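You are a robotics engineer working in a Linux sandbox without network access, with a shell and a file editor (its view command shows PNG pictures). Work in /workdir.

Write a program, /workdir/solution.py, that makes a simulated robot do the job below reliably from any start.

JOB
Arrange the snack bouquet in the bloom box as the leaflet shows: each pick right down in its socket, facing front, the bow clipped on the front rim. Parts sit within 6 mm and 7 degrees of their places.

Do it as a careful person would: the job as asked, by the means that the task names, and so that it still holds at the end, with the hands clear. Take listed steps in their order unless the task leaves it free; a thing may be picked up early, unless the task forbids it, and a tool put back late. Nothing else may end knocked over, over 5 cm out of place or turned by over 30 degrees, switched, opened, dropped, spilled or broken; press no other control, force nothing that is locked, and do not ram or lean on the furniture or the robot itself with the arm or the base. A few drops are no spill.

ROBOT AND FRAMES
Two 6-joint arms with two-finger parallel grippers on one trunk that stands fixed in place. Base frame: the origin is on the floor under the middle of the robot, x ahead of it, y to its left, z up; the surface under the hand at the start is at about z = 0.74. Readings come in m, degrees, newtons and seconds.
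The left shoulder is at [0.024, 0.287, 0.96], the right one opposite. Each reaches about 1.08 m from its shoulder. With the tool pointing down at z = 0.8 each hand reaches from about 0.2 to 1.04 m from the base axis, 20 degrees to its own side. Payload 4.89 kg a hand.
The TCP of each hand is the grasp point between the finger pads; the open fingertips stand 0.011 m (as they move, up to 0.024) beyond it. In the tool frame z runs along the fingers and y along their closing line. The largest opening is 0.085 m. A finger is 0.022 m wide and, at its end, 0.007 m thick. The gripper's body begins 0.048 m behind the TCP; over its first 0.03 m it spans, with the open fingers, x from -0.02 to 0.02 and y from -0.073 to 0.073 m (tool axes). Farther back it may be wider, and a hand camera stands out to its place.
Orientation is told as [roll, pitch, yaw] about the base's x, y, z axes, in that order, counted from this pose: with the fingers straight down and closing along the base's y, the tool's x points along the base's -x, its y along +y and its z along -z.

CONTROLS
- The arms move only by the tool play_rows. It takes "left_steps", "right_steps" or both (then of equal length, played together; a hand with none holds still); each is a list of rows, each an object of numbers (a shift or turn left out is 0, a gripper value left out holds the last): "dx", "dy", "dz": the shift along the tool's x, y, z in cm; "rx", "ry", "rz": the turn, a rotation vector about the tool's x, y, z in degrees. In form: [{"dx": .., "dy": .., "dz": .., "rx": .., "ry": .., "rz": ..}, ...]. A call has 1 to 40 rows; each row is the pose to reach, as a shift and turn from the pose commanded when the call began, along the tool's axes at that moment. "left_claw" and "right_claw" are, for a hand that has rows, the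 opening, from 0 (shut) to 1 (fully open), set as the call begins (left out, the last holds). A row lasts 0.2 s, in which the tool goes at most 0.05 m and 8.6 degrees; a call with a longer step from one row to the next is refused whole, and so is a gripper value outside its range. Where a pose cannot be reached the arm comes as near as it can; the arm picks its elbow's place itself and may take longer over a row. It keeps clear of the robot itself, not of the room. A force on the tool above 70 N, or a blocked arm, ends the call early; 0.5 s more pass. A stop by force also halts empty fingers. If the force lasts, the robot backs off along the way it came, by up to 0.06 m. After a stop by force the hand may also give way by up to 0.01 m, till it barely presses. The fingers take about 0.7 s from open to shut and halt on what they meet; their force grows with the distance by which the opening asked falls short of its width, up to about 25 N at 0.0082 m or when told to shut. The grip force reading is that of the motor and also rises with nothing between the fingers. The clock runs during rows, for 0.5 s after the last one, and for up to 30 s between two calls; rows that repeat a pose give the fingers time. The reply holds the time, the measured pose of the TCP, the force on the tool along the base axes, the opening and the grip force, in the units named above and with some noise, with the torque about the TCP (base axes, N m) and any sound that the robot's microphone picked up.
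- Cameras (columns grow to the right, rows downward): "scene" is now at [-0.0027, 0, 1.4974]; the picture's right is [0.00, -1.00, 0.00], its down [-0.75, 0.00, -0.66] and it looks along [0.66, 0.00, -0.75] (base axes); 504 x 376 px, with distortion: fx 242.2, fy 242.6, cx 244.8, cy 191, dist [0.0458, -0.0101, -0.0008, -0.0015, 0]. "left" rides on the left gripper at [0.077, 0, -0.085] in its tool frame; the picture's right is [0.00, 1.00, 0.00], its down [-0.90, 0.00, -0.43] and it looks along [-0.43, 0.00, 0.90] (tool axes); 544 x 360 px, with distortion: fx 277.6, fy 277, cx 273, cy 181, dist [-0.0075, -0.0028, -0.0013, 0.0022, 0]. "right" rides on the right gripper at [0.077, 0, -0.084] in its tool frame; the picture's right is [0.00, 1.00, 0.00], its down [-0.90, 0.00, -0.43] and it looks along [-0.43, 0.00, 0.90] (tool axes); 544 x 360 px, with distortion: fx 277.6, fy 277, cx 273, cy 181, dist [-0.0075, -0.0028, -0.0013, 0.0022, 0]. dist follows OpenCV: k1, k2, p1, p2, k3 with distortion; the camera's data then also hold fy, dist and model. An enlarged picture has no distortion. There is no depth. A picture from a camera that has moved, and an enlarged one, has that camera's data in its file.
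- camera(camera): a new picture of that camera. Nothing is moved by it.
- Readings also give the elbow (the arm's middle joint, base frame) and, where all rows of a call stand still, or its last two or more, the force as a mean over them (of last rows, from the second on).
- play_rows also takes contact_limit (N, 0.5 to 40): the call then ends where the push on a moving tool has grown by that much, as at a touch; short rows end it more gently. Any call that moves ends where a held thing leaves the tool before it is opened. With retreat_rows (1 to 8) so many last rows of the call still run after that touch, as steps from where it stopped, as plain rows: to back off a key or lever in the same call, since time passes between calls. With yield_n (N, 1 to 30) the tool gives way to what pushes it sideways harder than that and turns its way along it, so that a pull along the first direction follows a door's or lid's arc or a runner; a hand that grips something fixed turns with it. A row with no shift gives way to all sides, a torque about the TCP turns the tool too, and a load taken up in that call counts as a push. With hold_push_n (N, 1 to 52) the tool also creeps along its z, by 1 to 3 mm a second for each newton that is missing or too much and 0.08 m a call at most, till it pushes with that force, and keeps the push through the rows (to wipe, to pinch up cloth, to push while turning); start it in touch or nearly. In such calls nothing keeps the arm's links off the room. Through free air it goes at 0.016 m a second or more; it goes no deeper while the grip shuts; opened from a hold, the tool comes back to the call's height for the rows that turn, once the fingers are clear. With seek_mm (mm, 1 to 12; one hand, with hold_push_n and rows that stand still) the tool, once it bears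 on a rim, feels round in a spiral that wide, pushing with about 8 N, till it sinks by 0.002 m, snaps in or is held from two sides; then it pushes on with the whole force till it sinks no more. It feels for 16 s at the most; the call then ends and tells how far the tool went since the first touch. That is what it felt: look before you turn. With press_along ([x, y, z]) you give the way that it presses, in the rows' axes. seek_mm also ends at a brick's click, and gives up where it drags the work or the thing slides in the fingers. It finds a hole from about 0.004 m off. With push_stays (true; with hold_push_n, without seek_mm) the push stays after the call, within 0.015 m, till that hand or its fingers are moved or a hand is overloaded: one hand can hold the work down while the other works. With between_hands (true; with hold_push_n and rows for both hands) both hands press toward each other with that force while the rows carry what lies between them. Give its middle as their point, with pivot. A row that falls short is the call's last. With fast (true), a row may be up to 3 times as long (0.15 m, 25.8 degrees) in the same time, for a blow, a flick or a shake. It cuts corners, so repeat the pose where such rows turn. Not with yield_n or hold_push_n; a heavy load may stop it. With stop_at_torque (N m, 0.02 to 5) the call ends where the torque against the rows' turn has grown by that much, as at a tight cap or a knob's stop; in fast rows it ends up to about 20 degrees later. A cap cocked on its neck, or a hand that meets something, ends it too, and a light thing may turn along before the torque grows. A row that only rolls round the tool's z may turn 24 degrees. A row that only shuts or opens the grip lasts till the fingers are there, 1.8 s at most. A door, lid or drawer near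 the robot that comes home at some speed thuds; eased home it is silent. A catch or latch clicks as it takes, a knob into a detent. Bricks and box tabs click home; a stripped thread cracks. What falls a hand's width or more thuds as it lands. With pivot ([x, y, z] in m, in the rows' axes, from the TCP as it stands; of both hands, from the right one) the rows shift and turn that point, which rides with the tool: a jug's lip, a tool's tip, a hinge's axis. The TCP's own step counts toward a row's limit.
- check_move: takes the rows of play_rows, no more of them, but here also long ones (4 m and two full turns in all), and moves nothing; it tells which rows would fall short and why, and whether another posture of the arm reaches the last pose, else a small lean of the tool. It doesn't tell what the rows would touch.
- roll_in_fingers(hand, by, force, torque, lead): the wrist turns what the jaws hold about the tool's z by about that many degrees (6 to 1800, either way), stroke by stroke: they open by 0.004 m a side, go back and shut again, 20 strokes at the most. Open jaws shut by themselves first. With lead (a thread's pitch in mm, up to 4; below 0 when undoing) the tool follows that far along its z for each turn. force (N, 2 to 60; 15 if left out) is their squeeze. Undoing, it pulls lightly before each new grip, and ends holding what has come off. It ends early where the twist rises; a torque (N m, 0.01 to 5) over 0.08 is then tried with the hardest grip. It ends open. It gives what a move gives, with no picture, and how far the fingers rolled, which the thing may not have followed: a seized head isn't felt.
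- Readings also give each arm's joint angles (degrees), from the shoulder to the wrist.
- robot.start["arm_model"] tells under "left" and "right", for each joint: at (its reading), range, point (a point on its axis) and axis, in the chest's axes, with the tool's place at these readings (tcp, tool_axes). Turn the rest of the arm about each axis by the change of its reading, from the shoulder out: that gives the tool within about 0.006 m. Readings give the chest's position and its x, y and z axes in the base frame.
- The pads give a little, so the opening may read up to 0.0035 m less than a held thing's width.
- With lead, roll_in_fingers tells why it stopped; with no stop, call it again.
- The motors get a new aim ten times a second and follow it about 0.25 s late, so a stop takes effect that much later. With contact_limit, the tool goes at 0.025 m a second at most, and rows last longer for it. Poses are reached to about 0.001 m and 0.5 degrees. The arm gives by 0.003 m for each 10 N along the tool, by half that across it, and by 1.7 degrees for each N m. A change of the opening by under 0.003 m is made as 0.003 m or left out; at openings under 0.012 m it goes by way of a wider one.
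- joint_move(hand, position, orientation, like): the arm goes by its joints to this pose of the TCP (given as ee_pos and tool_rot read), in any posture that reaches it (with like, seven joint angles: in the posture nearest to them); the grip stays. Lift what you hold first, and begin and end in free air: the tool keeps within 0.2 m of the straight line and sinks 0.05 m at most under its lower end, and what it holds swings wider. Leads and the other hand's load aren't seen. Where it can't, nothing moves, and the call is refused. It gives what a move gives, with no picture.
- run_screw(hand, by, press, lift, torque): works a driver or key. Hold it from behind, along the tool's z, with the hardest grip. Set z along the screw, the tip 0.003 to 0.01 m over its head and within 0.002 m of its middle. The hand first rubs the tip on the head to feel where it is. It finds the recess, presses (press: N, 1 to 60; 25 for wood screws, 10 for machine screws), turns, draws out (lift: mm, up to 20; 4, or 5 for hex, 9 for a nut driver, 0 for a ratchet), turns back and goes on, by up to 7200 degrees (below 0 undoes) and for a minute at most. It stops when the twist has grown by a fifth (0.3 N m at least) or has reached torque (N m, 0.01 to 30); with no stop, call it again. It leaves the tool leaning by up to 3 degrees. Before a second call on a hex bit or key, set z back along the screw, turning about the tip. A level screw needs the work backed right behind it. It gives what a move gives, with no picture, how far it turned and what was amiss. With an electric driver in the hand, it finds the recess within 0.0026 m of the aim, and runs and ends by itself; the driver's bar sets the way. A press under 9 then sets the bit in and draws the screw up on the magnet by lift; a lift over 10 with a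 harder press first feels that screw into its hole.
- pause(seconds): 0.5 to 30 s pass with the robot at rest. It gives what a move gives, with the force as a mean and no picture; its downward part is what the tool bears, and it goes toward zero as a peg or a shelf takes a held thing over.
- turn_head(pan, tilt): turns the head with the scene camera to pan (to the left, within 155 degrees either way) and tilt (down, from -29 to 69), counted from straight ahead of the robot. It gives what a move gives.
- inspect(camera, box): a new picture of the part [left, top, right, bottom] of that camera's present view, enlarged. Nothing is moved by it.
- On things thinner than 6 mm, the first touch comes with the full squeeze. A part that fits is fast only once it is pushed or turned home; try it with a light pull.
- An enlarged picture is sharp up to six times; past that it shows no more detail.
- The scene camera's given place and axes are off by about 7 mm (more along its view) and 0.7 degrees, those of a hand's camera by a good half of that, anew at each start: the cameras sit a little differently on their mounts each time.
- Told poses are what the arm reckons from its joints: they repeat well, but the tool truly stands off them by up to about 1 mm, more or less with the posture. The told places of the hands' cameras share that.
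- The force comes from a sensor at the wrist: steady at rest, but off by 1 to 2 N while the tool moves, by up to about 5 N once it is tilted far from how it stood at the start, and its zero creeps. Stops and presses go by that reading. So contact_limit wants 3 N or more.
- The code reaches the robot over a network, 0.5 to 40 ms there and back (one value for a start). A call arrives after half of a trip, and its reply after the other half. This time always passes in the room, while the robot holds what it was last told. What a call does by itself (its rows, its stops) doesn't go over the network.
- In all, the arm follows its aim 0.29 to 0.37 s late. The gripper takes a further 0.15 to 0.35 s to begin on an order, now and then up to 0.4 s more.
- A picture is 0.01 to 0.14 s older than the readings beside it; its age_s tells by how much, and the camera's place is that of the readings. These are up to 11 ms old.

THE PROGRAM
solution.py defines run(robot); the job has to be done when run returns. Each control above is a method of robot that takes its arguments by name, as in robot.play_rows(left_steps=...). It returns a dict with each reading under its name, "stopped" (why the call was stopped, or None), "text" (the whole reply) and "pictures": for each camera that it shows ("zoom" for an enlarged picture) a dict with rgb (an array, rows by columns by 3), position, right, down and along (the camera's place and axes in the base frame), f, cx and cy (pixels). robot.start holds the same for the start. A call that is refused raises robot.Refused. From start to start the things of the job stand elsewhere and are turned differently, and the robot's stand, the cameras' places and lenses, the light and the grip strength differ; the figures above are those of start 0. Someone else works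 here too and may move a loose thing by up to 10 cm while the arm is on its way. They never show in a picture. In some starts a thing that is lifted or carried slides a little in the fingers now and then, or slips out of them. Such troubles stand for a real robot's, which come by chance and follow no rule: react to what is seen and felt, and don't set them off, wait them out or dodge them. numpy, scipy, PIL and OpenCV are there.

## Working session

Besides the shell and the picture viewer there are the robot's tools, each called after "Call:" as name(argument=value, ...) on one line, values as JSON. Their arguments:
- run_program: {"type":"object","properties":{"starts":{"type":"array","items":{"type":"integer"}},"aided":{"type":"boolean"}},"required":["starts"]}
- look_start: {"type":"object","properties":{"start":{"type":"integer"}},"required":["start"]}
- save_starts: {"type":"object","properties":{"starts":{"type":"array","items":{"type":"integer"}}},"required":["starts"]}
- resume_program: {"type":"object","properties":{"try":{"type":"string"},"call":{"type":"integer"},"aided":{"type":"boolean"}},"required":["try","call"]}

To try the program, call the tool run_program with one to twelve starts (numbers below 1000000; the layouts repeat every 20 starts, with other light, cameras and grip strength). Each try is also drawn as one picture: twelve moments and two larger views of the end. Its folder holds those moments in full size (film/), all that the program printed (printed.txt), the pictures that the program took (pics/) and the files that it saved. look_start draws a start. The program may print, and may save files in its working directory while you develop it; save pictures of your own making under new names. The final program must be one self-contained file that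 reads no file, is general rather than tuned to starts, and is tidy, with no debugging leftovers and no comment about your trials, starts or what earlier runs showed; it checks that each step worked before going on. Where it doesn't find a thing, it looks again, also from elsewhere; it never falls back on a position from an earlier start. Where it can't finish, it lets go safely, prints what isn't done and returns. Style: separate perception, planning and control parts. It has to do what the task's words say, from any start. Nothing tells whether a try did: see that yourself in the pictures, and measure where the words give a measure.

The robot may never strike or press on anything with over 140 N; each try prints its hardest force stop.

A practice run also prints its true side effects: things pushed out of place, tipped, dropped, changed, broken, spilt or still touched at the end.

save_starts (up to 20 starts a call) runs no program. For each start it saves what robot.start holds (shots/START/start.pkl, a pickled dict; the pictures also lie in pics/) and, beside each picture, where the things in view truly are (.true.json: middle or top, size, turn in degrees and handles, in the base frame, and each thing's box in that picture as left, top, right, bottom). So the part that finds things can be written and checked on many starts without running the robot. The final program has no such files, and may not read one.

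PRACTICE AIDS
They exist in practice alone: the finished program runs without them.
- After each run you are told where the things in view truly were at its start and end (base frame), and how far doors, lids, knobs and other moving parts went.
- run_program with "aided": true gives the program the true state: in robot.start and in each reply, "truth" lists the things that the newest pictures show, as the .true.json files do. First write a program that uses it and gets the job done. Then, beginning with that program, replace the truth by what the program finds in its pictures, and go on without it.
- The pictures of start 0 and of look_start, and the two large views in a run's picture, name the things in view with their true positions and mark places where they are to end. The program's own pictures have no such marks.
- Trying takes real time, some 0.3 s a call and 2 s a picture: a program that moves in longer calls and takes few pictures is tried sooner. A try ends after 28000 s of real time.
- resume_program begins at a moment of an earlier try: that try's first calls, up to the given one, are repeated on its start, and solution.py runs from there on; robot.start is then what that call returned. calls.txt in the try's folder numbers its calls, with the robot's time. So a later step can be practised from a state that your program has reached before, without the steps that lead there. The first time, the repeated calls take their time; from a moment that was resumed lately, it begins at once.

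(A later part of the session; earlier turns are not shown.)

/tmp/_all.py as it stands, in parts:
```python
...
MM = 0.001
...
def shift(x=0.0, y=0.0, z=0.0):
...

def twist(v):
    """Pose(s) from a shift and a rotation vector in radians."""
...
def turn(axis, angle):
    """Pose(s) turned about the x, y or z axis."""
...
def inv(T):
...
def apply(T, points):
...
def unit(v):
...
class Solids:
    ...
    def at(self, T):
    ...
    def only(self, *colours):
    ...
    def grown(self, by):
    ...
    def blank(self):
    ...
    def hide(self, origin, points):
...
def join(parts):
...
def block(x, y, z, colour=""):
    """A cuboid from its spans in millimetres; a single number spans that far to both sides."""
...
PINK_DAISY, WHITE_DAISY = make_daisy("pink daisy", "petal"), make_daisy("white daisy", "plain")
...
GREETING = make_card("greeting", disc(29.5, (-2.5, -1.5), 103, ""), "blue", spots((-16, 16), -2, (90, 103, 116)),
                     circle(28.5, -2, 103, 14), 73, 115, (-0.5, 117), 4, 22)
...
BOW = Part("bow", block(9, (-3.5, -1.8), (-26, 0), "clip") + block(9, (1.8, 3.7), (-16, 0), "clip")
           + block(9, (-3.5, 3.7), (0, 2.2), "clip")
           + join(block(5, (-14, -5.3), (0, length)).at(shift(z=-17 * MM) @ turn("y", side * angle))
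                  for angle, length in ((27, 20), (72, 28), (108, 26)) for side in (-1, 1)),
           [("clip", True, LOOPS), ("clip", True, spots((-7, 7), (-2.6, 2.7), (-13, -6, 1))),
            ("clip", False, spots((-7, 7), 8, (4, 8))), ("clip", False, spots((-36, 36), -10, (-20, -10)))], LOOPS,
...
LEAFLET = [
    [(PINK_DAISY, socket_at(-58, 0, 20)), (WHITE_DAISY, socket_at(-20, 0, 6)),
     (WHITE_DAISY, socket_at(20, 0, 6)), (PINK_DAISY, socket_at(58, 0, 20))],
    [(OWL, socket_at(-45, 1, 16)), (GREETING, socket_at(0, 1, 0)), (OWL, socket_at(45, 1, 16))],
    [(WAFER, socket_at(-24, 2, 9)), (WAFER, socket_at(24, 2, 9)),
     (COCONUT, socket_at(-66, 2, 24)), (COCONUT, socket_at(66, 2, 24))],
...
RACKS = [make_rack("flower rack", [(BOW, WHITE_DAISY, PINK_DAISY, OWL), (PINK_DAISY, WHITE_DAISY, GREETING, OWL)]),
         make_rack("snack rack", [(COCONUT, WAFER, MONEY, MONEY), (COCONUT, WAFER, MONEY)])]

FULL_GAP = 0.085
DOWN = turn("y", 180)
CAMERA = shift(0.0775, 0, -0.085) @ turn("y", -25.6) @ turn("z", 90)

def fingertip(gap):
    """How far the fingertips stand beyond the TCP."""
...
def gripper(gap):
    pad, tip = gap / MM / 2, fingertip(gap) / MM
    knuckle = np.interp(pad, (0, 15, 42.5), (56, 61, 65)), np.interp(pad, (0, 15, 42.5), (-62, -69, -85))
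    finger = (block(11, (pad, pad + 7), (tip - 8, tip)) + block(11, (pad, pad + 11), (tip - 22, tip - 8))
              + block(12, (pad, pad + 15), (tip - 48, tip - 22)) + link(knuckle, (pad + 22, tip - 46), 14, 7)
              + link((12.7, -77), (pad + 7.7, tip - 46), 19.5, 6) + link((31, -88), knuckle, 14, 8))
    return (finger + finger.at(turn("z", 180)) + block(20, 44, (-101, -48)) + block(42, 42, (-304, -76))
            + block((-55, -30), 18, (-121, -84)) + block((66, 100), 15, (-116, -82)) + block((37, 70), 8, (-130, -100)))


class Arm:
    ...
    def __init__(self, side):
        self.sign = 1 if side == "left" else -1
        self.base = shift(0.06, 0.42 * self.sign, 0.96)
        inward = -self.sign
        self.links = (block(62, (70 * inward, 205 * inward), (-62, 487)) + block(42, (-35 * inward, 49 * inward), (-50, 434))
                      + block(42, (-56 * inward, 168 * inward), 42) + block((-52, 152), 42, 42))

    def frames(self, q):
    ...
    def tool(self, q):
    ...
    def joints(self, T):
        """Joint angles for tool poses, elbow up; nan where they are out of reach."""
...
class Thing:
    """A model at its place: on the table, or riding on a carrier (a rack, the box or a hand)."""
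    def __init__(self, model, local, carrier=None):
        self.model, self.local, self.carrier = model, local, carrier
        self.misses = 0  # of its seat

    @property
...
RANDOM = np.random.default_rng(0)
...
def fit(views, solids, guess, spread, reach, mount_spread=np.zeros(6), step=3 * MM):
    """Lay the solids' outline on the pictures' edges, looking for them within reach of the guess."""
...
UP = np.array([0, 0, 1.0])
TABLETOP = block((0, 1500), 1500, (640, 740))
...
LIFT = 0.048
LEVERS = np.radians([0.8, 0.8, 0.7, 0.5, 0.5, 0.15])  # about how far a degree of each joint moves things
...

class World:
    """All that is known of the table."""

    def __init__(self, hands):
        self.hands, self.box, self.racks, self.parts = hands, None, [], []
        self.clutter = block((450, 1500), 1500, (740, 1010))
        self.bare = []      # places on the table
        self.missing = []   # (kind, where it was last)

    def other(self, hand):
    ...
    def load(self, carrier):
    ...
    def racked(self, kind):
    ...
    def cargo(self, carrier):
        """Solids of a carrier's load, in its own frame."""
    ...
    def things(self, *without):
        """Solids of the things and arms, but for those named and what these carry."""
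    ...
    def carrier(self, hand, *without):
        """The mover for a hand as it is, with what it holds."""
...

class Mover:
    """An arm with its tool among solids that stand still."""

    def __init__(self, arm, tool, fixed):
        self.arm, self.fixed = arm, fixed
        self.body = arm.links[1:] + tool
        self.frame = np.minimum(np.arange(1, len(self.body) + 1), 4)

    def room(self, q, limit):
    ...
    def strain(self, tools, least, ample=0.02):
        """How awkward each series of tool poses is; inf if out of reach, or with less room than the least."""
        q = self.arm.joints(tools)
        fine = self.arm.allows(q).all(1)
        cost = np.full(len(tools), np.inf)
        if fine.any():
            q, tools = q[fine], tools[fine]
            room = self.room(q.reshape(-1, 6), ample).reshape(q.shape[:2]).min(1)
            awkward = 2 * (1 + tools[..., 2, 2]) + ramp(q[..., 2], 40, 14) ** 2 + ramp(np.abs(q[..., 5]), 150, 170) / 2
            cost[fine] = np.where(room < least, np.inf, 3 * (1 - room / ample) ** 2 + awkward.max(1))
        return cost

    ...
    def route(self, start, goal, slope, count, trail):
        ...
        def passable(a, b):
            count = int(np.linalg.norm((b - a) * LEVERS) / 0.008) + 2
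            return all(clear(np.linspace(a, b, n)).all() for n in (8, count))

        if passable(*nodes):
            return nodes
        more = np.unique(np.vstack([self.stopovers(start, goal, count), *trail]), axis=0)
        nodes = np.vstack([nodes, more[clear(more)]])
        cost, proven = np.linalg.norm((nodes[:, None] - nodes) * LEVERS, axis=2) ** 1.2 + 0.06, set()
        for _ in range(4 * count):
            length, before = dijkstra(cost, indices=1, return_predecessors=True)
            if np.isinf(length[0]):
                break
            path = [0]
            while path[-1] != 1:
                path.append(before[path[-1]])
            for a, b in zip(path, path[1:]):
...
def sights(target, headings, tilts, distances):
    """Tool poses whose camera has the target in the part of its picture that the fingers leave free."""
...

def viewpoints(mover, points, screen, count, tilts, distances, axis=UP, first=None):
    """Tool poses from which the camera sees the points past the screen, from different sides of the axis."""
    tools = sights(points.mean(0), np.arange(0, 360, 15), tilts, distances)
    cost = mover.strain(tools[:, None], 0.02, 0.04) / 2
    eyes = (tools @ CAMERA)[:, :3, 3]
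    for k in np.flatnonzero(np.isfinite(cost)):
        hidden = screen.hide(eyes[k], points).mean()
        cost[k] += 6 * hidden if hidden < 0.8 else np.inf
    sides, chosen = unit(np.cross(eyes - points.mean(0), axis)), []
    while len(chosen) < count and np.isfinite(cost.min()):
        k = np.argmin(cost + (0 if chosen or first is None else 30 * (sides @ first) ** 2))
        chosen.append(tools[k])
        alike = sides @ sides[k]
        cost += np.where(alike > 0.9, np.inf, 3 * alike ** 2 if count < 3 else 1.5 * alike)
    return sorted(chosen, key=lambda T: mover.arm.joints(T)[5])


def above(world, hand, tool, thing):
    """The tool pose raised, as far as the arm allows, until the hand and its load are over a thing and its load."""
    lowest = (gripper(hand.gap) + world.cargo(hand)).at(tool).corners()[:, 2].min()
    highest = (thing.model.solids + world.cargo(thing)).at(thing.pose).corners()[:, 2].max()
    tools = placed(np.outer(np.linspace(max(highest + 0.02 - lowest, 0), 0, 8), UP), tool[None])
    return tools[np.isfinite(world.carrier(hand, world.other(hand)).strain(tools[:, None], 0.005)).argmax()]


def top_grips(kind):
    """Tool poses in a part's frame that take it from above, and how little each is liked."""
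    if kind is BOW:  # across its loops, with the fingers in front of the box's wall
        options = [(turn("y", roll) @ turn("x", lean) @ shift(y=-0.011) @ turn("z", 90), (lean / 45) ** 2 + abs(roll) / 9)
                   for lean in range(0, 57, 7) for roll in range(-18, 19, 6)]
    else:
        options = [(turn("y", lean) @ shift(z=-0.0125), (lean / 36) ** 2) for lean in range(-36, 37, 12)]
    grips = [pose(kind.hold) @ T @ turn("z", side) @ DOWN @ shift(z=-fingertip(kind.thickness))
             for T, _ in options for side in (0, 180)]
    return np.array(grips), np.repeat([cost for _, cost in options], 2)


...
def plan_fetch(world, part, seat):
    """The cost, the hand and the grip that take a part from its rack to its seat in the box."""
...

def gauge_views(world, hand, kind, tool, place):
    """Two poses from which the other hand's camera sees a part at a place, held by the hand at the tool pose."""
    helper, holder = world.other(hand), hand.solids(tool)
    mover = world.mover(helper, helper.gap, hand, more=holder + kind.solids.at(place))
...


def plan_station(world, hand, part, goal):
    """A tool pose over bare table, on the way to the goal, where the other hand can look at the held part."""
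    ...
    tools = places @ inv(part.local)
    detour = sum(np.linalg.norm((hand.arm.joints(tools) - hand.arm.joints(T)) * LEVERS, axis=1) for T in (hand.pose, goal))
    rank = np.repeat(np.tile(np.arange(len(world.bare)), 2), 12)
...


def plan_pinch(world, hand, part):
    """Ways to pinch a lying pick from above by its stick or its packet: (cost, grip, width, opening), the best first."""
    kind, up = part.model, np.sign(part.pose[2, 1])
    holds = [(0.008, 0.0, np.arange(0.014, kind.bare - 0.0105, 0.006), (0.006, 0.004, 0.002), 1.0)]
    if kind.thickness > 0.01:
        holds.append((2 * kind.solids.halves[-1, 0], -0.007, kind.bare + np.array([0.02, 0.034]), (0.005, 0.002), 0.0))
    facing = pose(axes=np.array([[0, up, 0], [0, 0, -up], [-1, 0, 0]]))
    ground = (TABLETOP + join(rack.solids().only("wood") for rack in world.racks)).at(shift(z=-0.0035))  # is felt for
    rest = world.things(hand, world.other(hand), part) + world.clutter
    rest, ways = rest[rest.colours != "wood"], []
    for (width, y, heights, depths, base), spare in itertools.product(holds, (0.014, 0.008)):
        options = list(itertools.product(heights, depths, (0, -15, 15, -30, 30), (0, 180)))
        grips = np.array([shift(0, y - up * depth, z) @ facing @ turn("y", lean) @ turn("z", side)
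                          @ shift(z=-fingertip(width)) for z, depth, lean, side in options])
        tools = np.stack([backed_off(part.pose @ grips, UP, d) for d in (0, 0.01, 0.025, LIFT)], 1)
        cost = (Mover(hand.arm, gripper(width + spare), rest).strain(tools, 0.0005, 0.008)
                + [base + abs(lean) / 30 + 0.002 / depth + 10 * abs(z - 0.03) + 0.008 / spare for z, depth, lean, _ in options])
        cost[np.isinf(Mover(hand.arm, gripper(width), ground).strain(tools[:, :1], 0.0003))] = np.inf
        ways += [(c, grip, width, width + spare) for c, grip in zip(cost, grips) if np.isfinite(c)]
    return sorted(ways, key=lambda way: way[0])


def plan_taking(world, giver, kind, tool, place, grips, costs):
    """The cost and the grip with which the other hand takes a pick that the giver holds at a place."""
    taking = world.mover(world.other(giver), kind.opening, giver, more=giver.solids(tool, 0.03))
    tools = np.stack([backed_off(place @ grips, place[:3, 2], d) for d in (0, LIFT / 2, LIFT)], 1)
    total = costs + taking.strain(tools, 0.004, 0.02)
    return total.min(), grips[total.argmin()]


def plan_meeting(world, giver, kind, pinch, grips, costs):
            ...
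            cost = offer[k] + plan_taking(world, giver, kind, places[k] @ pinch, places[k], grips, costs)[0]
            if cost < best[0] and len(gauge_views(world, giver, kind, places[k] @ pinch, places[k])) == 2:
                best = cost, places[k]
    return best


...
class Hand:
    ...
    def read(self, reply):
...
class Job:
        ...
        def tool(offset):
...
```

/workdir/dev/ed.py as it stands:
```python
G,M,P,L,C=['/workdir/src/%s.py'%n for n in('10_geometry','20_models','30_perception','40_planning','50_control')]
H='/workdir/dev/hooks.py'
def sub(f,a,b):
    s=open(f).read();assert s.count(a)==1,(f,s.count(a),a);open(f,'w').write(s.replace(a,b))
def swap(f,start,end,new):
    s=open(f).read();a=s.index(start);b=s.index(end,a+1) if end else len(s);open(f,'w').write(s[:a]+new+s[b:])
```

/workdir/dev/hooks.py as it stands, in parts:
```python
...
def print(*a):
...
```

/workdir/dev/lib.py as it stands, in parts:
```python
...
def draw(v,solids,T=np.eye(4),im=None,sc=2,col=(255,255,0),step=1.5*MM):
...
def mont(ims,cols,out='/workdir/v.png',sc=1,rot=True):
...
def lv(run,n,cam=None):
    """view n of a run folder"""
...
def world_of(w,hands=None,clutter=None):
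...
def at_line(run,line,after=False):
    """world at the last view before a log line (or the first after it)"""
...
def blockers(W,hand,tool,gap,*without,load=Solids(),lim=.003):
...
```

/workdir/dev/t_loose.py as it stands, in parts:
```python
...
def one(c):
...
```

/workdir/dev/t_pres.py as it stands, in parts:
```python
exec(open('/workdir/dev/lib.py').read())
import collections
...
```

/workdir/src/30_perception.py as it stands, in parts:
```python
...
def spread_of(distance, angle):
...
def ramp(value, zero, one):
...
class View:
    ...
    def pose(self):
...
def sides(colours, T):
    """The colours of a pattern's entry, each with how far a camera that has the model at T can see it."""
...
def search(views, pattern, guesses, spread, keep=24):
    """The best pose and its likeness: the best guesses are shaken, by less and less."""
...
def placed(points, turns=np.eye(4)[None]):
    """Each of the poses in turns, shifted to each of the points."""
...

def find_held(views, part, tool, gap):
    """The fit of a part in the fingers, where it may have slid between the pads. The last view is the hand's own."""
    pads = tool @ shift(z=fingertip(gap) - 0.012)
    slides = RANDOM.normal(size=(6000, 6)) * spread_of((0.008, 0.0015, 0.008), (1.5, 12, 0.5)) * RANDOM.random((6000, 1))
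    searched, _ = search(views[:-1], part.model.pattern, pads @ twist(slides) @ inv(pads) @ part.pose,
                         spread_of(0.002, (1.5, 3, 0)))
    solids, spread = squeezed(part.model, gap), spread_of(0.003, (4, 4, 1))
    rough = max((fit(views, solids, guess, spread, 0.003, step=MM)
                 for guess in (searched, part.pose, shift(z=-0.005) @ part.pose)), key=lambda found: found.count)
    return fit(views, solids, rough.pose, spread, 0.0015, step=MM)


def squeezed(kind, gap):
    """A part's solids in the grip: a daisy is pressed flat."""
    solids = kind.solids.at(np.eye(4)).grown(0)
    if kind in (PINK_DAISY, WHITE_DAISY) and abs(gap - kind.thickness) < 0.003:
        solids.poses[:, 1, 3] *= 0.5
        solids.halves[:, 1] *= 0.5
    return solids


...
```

```bash
cd /workdir
cat > /tmp/e.py <<'E'
import sys;sys.path.insert(0,'/workdir/dev')
from ed import *
sub(M,'''    return (finger + finger.at(turn("z", 180)) + block(20, 44, (-101, -48)) + block(42, 42, (-304, -76))
            + block((-55, -30), 18, (-121, -84)) + block((66, 100), 15, (-116, -82)) + block((37, 70), 8, (-130, -100)))
''','''    numb = (block(42, 42, (-304, -76)) + block((-55, -30), 18, (-121, -84))
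            + block((66, 100), 15, (-116, -82)) + block((37, 70), 8, (-130, -100)))
    return finger + finger.at(turn("z", 180)) + block(20, 44, (-101, -48)) + numb.grown(NUMB)
''')
sub(M,'''FULL_GAP = 0.085
''','''FULL_GAP = 0.085
NUMB = 5 * MM  # the margin round the wrist, its camera and the links, whose touches are not felt
''')
sub(M,'''block((-52, 152), 42, 42))
''','''block((-52, 152), 42, 42)).grown(NUMB)
''')
sub(M,'''        self.misses = 0  # of its seat
''','''        self.misses, self.pinched = 0, False  # of its seat; whether it is held below its head
''')
swap(P,'def find_held','def squeezed','''def find_held(views, part, tool, gap):
    """The pose of a part in the fingers, where it may have slid between the pads; None if it doesn't show."""
    pads, guesses = tool @ shift(z=fingertip(gap) - 0.012), part.pose[None]
    if part.pinched:  # the pads set its stick square, one way round or another
        closing = tool[:3, 1] @ part.pose[:3, :3]
        guesses = part.pose @ turn("z", np.degrees(np.arctan2(closing[1], closing[0])) + np.arange(0, 360, 90))
    slides = RANDOM.normal(size=(6000, 6)) * spread_of((0.009, 0.002, 0.009), (3, 12, 3)) * RANDOM.random((6000, 1))
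    guesses = ((pads @ twist(slides) @ inv(pads))[:, None] @ guesses).reshape(-1, 4, 4)
    searched, score = search(views, part.model.pattern, guesses, spread_of(0.002, (2, 2, 0)))
    solids, spread = squeezed(part.model, gap), spread_of(0.003, (4, 4, 1))
    starts = [searched] if part.pinched else [searched, part.pose, shift(z=-0.005) @ part.pose]
    rough = max((fit(views, solids, start, spread, 0.003, step=MM) for start in starts), key=lambda found: found.count)
    found = fit(views, solids, rough.pose, spread, 0.0015, step=MM)
    if part.pinched:
        return None if score < 0.03 else found.pose if found.share > 0.55 else searched
    return found.pose if found.share > 0.4 else None


''')
swap(L,'def viewpoints','def above','''def outlooks(mover, points, screen, tilts, distances):
    """Tool poses from which the camera sees the points past the screen, the camera's places, and what each costs."""
    tools = sights(points.mean(0), np.arange(0, 360, 15), tilts, distances)
    cost = mover.strain(tools[:, None], 0.02, 0.04) / 2
    eyes = (tools @ CAMERA)[:, :3, 3]
    for k in np.flatnonzero(np.isfinite(cost)):
        hidden = screen.hide(eyes[k], points).mean()
        cost[k] += 6 * hidden if hidden < 0.8 else np.inf
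    fine = np.isfinite(cost)
    return tools[fine], eyes[fine], cost[fine]


def viewpoints(mover, points, screen, count, tilts, distances):
    """Tool poses for seeing the points from different sides."""
    tools, eyes, cost = outlooks(mover, points, screen, tilts, distances)
    bearings, chosen = unit((eyes - points.mean(0))[:, :2]), []
    while len(chosen) < count and np.isfinite(cost).any():
        k = cost.argmin()
        chosen.append(tools[k])
        alike = bearings @ bearings[k]
        cost += np.where(alike > 0.9, np.inf, 1.5 * alike)
    return sorted(chosen, key=lambda T: mover.arm.joints(T)[5])


''')
swap(L,'def gauge_views','def plan_station','''def travel(a, b):
    """About how far an arm moves between postures."""
    return np.linalg.norm((a - b) * LEVERS, axis=-1)


def gauge_views(world, hand, kind, tool, place):
    """The cost of two poses from which the other hand's camera sees a part that the hand holds at a place, and the poses.

    They look across its foot, about at right angles to each other: aslant at a pick, along the slot of the bow.
    """
    helper, holder, points = world.other(hand), hand.solids(tool), apply(place, kind.foot)
    mover = world.mover(helper, helper.gap, hand, more=holder + kind.solids.at(place))
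    stands = world.things(*world.hands)
    tools, eyes, cost = outlooks(mover, points, holder + stands + kind.solids.only("").at(place), (45, 60), (0.23, 0.27))
    if not len(tools):
        return np.inf, []
    rays, q = unit(apply(inv(place), eyes) - kind.foot.mean(0)), helper.arm.joints(tools)
    bearings = unit(rays[:, :2])
    cost += [stands.hide(eye, 2.5 * points - 1.5 * eye).mean() for eye in eyes]
    cost += 6 * ramp(np.abs(rays[:, 2]), 0.6, 0.95) + 0.2 * travel(q, helper.arm.joints(helper.home))
    first, both = (30 * bearings[:, 1] ** 2, cost) if kind is BOW else (0, cost + 4 * ramp(np.abs(rays[:, 1]), 0.5, 0.15))
    pairs = (first + both)[:, None] + both + 8 * (bearings @ bearings.T) ** 4 + 0.5 * travel(q[:, None], q)
    return pairs.min(), tools[list(np.unravel_index(pairs.argmin(), pairs.shape))]


''')
swap(L,'    detour = sum(','def plan_pinch','''    detour = sum(travel(hand.arm.joints(tools), hand.arm.joints(T)) for T in (hand.pose, goal))
    rank = np.repeat(np.tile(np.arange(len(world.bare)), 2), 12)
    cost = (world.carrier(hand, world.other(hand)).strain(tools[:, None], 0.025, 0.05) + np.nan_to_num(detour)
            + 0.1 * rank + 5 * places[:, 2, 3])
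    totals = {k: cost[k] + gauge_views(world, hand, part.model, tools[k], places[k])[0]
              for k in np.argsort(cost)[:16] if np.isfinite(cost[k])}
    if not np.isfinite(min(totals.values(), default=np.inf)):
        raise NoWay(f"no room to look at the {part.model.name} in the hand")
    return tools[min(totals, key=totals.get)]


def plan_press(world, hand, bow):
    """The tool pose whose shut fingertips bear with their lowest edge on the top of the bow, once it is home."""
    options = list(itertools.product(range(28, 64, 7), (0, -12, 12), (0, 90, 180, 270)))
    tools = np.array([bow.pose @ shift(0, -0.005, 0.0007) @ turn("y", roll) @ turn("x", lean)
                      @ shift(y=0.011 if spin % 180 else 0.007) @ turn("z", spin) @ DOWN @ shift(z=-fingertip(0))
                      for lean, roll, spin in options])
    series = np.stack([pose(UP * height) @ tools for height in (0, 0.012, 0.024)], 1)
    cost = (world.mover(hand, 0, bow, world.box).strain(series, 0.004) + [abs(roll) / 12 for _, roll, _ in options]
            + Mover(hand.arm, gripper(0), world.cargo(world.box).at(world.box.pose).blank()[:-len(BOW.solids)])
            .strain(series, -0.005, 0.008) + 0.3 * np.nan_to_num(travel(hand.arm.joints(tools), hand.arm.joints(hand.pose))))
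    if not np.isfinite(cost).any():
        raise NoWay("no room to press the bow down")
    return tools[cost.argmin()]


''')
sub(L,'''class World:
''','''class NoWay(Trouble):
    """No plan was found, and trying again from the same state will not find one."""


class World:
''')
sub(L,"count = int(np.linalg.norm((b - a) * LEVERS) / 0.008) + 2","count = int(travel(a, b) / 0.008) + 2")
sub(L,"np.linalg.norm((nodes[:, None] - nodes) * LEVERS, axis=2) ** 1.2","travel(nodes[:, None], nodes) ** 1.2")
s=open(L).read();a=s.index('def travel');b=s.index('def gauge_views');t=s[a:b];s=s[:a]+s[b:];s=s.replace('class Mover:',t+'class Mover:');open(L,'w').write(s)
sub(L,'''            if cost < best[0] and len(gauge_views(world, giver, kind, places[k] @ pinch, places[k])) == 2:
                best = cost, places[k]
''','''            if cost < best[0]:
                cost += gauge_views(world, giver, kind, places[k] @ pinch, places[k])[0] / 2
            if cost < best[0]:
                best = cost, places[k]
''')
sub(L,"for lean in range(-36, 37, 12)]","for lean in range(-42, 43, 7)]")
E
python3 /tmp/e.py; cat > dev/t_feas.py <<'E'
"""feasibility of all fetches in leaflet order on recorded layouts"""
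exec(open('/workdir/dev/lib.py').read())
def fresh(r):
    e=pickle.load(open(r+'/end.pk','rb'));d=pickle.load(open(sorted(glob.glob(r+'/v*.pk'))[25],'rb'));W=world_of(d['world'],None,e['clutter'])
    W.parts=[Thing(k,p,R) for R,(_,pl) in zip(W.racks,RACKS) for k,p in pl];return W
def layouts():
    o={}
    for r in sorted(glob.glob('/workdir/runs/0*')):
        if glob.glob(r+'/end.pk') and len(glob.glob(r+'/v*.pk'))>26 and int(r[14:17]) not in (12,13,14,17,18,21,22,23): o[int(r.split('start')[1])%20]=r
    return dict(sorted(o.items()))
if __name__=='__main__':
  for s,r in layouts().items():
    try: W=fresh(r)
    except Exception as e: print(s,r,e);continue
    out=[];t=time.time()
    for step in LEAFLET:
        for kind,seat in (ordered(W,step) if 'ordered' in globals() else step):
            c,h,g,p=min(((*plan_fetch(W,p,seat),p) for p in W.racked(kind)),key=lambda x:x[0]);out.append('%s%3.1f'%(h.side[0],c) if np.isfinite(c) else 'XXXX')
            p.carrier,p.local=W.box,seat
    print('%2d'%s,' '.join(out),round(time.time()-t,1))
E
python3 dev/t_feas.py
```

```text
 0 r1.7 r1.6 r3.2 r5.0 r2.0 r1.9 r2.6 l2.2 l2.4 l1.1 l1.3 l1.1 l1.2 l1.3 r3.2 0.8
 1 r1.0 r1.1 r2.5 r3.2 r1.2 r1.0 r1.3 l2.4 l2.4 l1.3 l1.5 l1.4 l1.3 l1.7 r2.7 0.8
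 2 r1.1 r1.2 r2.6 r3.4 r1.5 XXXX r1.7 l2.2 l2.3 l2.4 r1.6 l1.3 l1.1 l1.6 l9.4 1.1
 3 r2.0 r1.2 r2.7 r3.4 r1.5 r1.3 r1.5 l2.3 l2.4 l1.2 l1.3 l1.3 l1.3 l2.0 r2.8 0.7
 5 r1.1 r1.2 r2.6 r3.3 r1.4 r1.2 r1.4 l2.2 l2.3 l1.1 l1.2 l1.2 l1.2 l1.3 r4.2 0.6
 7 r1.2 r1.1 r2.5 r3.3 r1.3 r1.1 r1.4 l2.3 l2.4 l8.1 l1.2 l1.3 l1.2 l1.5 r2.7 0.5
 9 r2.5 r1.1 r2.6 r3.3 r1.4 r1.2 r1.4 l2.6 l2.7 l2.5 l1.5 r2.5 l1.9 l1.8 r2.7 0.5
11 r1.1 r1.1 r2.7 r3.2 r1.4 r1.2 r1.4 l2.5 l2.5 l1.3 r1.7 l1.4 l1.4 l2.3 r2.6 0.4
12 r1.1 r1.2 r2.6 r4.4 r1.4 r1.2 r1.4 l2.4 l2.4 l1.6 l1.3 l1.5 l1.3 l1.4 r3.0 0.5
14 r1.3 r1.3 r2.8 r3.5 r1.6 r1.4 r1.7 l2.4 l2.5 l1.3 l1.8 l1.4 l1.3 l1.5 r2.9 0.4
15 r1.0 r1.1 r2.5 r3.2 r1.3 r1.1 r1.3 l2.1 l2.1 l0.9 l1.0 l1.0 l1.0 l1.1 r2.8 0.5
16 r1.0 r1.0 r2.5 r3.1 r1.3 r1.1 r1.3 l2.3 l2.4 l1.2 l1.5 l1.3 l1.3 l1.4 r2.6 0.5
```

```bash
cd /workdir && cat > /tmp/a.py <<'E'
__name__='x'
exec(open('/workdir/dev/t_feas.py').read())
r='/workdir/runs/020_start22';W=fresh(r);g=W.racked(GREETING)[0];R=g.carrier
c=W.clutter.at(inv(R.pose));k=np.linalg.norm(c.poses[:,:2,3]-g.local[:2,3],axis=1)<.13
print(g.local[:3,3]*1000)
for T,h in zip(c.poses[k],c.halves[k]): print((T[:2,3]*1000).round(),'top',round((T[2,3]+h[2])*1000),(h[:2]*1000).round(),end=' | ')
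ims=[]
for n in (2,20):
    v=lv(r,n);ims.append(draw(v,W.clutter[k],sc=1,step=4*MM))
mont(ims,2,sc=1.2)
E
python3 /tmp/a.py
```

```text
[48. 30. 16.]
[47. 57.] top 129 [9. 7.] | [37. 54.] top 117 [ 6. 10.] | [36. 65.] top 114 [7. 8.] | 
```

```bash
cd /workdir && cat > /tmp/e.py <<'E'
import sys;sys.path.insert(0,'/workdir/dev')
from ed import *
swap(L,'def plan_pinch','def plan_taking','''def plan_pinch(world, hand, part):
    """Ways to pinch a loose pick from above by its stick or its packet: (cost, grip, width, opening), the best first."""
    kind, along = part.model, part.pose[:3, 2]
    across = unit(np.cross(UP, along))
    level = pose(part.pose[:3, 3], np.column_stack([along, across, np.cross(along, across)]))
    others = world.things(hand, world.other(hand), part) + world.clutter
    others, head = others[others.colours != "wood"], part.solids().only("").grown(-0.002)
    ground = (TABLETOP + join(rack.solids().only("wood") for rack in world.racks)).at(shift(z=-0.0035))  # is felt for
    holds = [(0.008, 0.0, np.arange(0.014, kind.bare - 0.0105, 0.006), (0.006, 0.004, 0.002), others + head, 1.0)]
    if kind.thickness > 0.01 and abs(part.pose[2, 0]) < 0.5:
        holds.append((2 * kind.solids.halves[-1, 0], -0.007, kind.bare + np.array([0.02, 0.034]), (0.005, 0.002), others, 0.0))
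    ways = []
    for (width, y, heights, depths, fixed, base), spare in itertools.product(holds, (0.014, 0.007)):
        z, depth, lean, tilt, side = np.array(list(itertools.product(
            heights, depths, range(-45, 46, 15), (0, -12, 12, -24, 24), (0, 180)))).T
        tools = (pose(part.pose[:3, 1] * y) @ level @ twist(np.outer(z, np.eye(6)[0]) - np.outer(depth, np.eye(6)[2]))
                 @ turn("x", tilt) @ turn("y", lean) @ turn("z", side) @ DOWN @ shift(z=-fingertip(width)))
        cost = base + np.abs(lean) / 30 + np.abs(tilt) / 8 + 0.002 / depth + 10 * np.abs(z - 0.03) + 0.008 / spare
        for gap in (width, width + spare):
            cost[np.isinf(Mover(hand.arm, gripper(gap), ground).strain(tools[:, None], 0.0003 + 0.003 * (tilt != 0)))] = np.inf
        tools, cost = tools[np.isfinite(cost)], cost[np.isfinite(cost)]
        series = tools[:, None] @ placed(np.outer((0, -0.01, -0.025, -LIFT), UP))
        cost += Mover(hand.arm, gripper(width + spare), fixed).strain(series, 0.0005, 0.008)
        ways += [(c, inv(part.pose) @ tool, width, width + spare) for c, tool in zip(cost, tools) if np.isfinite(c)]
    return sorted(ways, key=lambda way: way[0])


''')
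sub(L,'''            cost[fine] = np.where(room < least, np.inf,''','''            cost[fine] = np.where(room < np.broadcast_to(least, len(fine))[fine], np.inf,''')
E
python3 /tmp/e.py; cat > /tmp/a.py <<'E'
exec(open('/workdir/dev/lib.py').read())
for run,line in (('020_start27',72),('020_start27',207)):
    W=at_line(run,line,True);
    for p in W.load(None):
        t=time.time();print(p.model.name,p.pose[:3,3],(inv(W.box.pose)@p.pose)[:3,2:].T,[len(plan_pinch(W,h,p)) for h in W.hands],time.time()-t)
        along=p.pose[:3,2];across=unit(np.cross(UP,along));lev=pose(p.pose[:3,3],np.column_stack([along,across,np.cross(along,across)]))
        for h in W.hands:
          for lean in (-30,0,30):
            for side in (0,180): print('  ',h.side,lean,side,blockers(W,h,lev@shift(.02,0,-.002)@turn('y',lean)@turn('z',side)@DOWN@shift(z=-fingertip(.008)),.015,p))
    break
v=lv('020_start27',41);mont([draw(v,WHITE_DAISY.solids,W.load(None)[0].pose,sc=1),draw(lv('020_start27',38),WHITE_DAISY.solids,W.load(None)[0].pose,sc=1)],2)
E
python3 /tmp/a.py
```

```text
white daisy [0.53 0.1  0.75] [[ 0.93 -0.37 -0.01]
 [-0.04 -0.08  0.01]] [2, 2] 0.22326064109802246
   left -30 0 bloom box:-18 pink daisy@bloom:-34 coconut@snack:-1 wafer@snack:-13 table:-2
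   left -30 180 bloom box:-18 pink daisy@bloom:-34 wafer@snack:-13 table:-2
   left 0 0 bloom box:-13 pink daisy@bloom:-14 table:3
   left 0 180 bloom box:-13 pink daisy@bloom:-4 table:3
   left 30 0 bloom box:-3 table:-3
   left 30 180 bloom box:-3 table:-3
   right -30 0 bloom box:-18 pink daisy@bloom:-34 coconut@snack:-1 wafer@snack:-13 table:-2
   right -30 180 bloom box:-18 pink daisy@bloom:-34 wafer@snack:-13 table:-2
   right 0 0 bloom box:-13 pink daisy@bloom:-14 table:3
   right 0 180 bloom box:-13 pink daisy@bloom:-4 table:3
   right 30 0 bloom box:-3 table:-3
   right 30 180 bloom box:-3 table:-3
```

```bash
cd /workdir && ls src dev && wc -l src/*.py && cat build.sh && cat dev/ed.py
```

```text
dev:
_res.py
ba.npy
ba.py
base.py
chroma.py
cls.py
collect.py
ed.py
exp_bow.py
exp_probe.py
fitbox.py
gauges.pk
gauges.py
geo.py
geofit.py
hooks.py
kin.py
lib.py
main_loose.py
main_survey.py
main_try.py
mkres.py
rectp.py
sl.sh
static.py
t_feas.py
t_loose.py
t_pres.py
v.py

src:
10_geometry.py
20_models.py
30_perception.py
40_planning.py
50_control.py
  171 src/10_geometry.py
  236 src/20_models.py
  395 src/30_perception.py
  353 src/40_planning.py
  619 src/50_control.py
 1774 total
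#!/bin/bash
# build.sh [dev main file]: without argument the final program
cd /workdir
if [ -z "$1" ]; then cat src/*.py > solution.py; else cat src/*.py dev/hooks.py dev/$1.py > solution.py; fi
python3 -m pyflakes solution.py 2>/dev/null; python3 -c "import ast;ast.parse(open('solution.py').read())"; wc -l solution.py
G,M,P,L,C=['/workdir/src/%s.py'%n for n in('10_geometry','20_models','30_perception','40_planning','50_control')]
H='/workdir/dev/hooks.py'
def sub(f,a,b):
    s=open(f).read();assert s.count(a)==1,(f,s.count(a),a);open(f,'w').write(s.replace(a,b))
def swap(f,start,end,new):
    s=open(f).read();a=s.index(start);b=s.index(end,a+1) if end else len(s);open(f,'w').write(s[:a]+new+s[b:])
```

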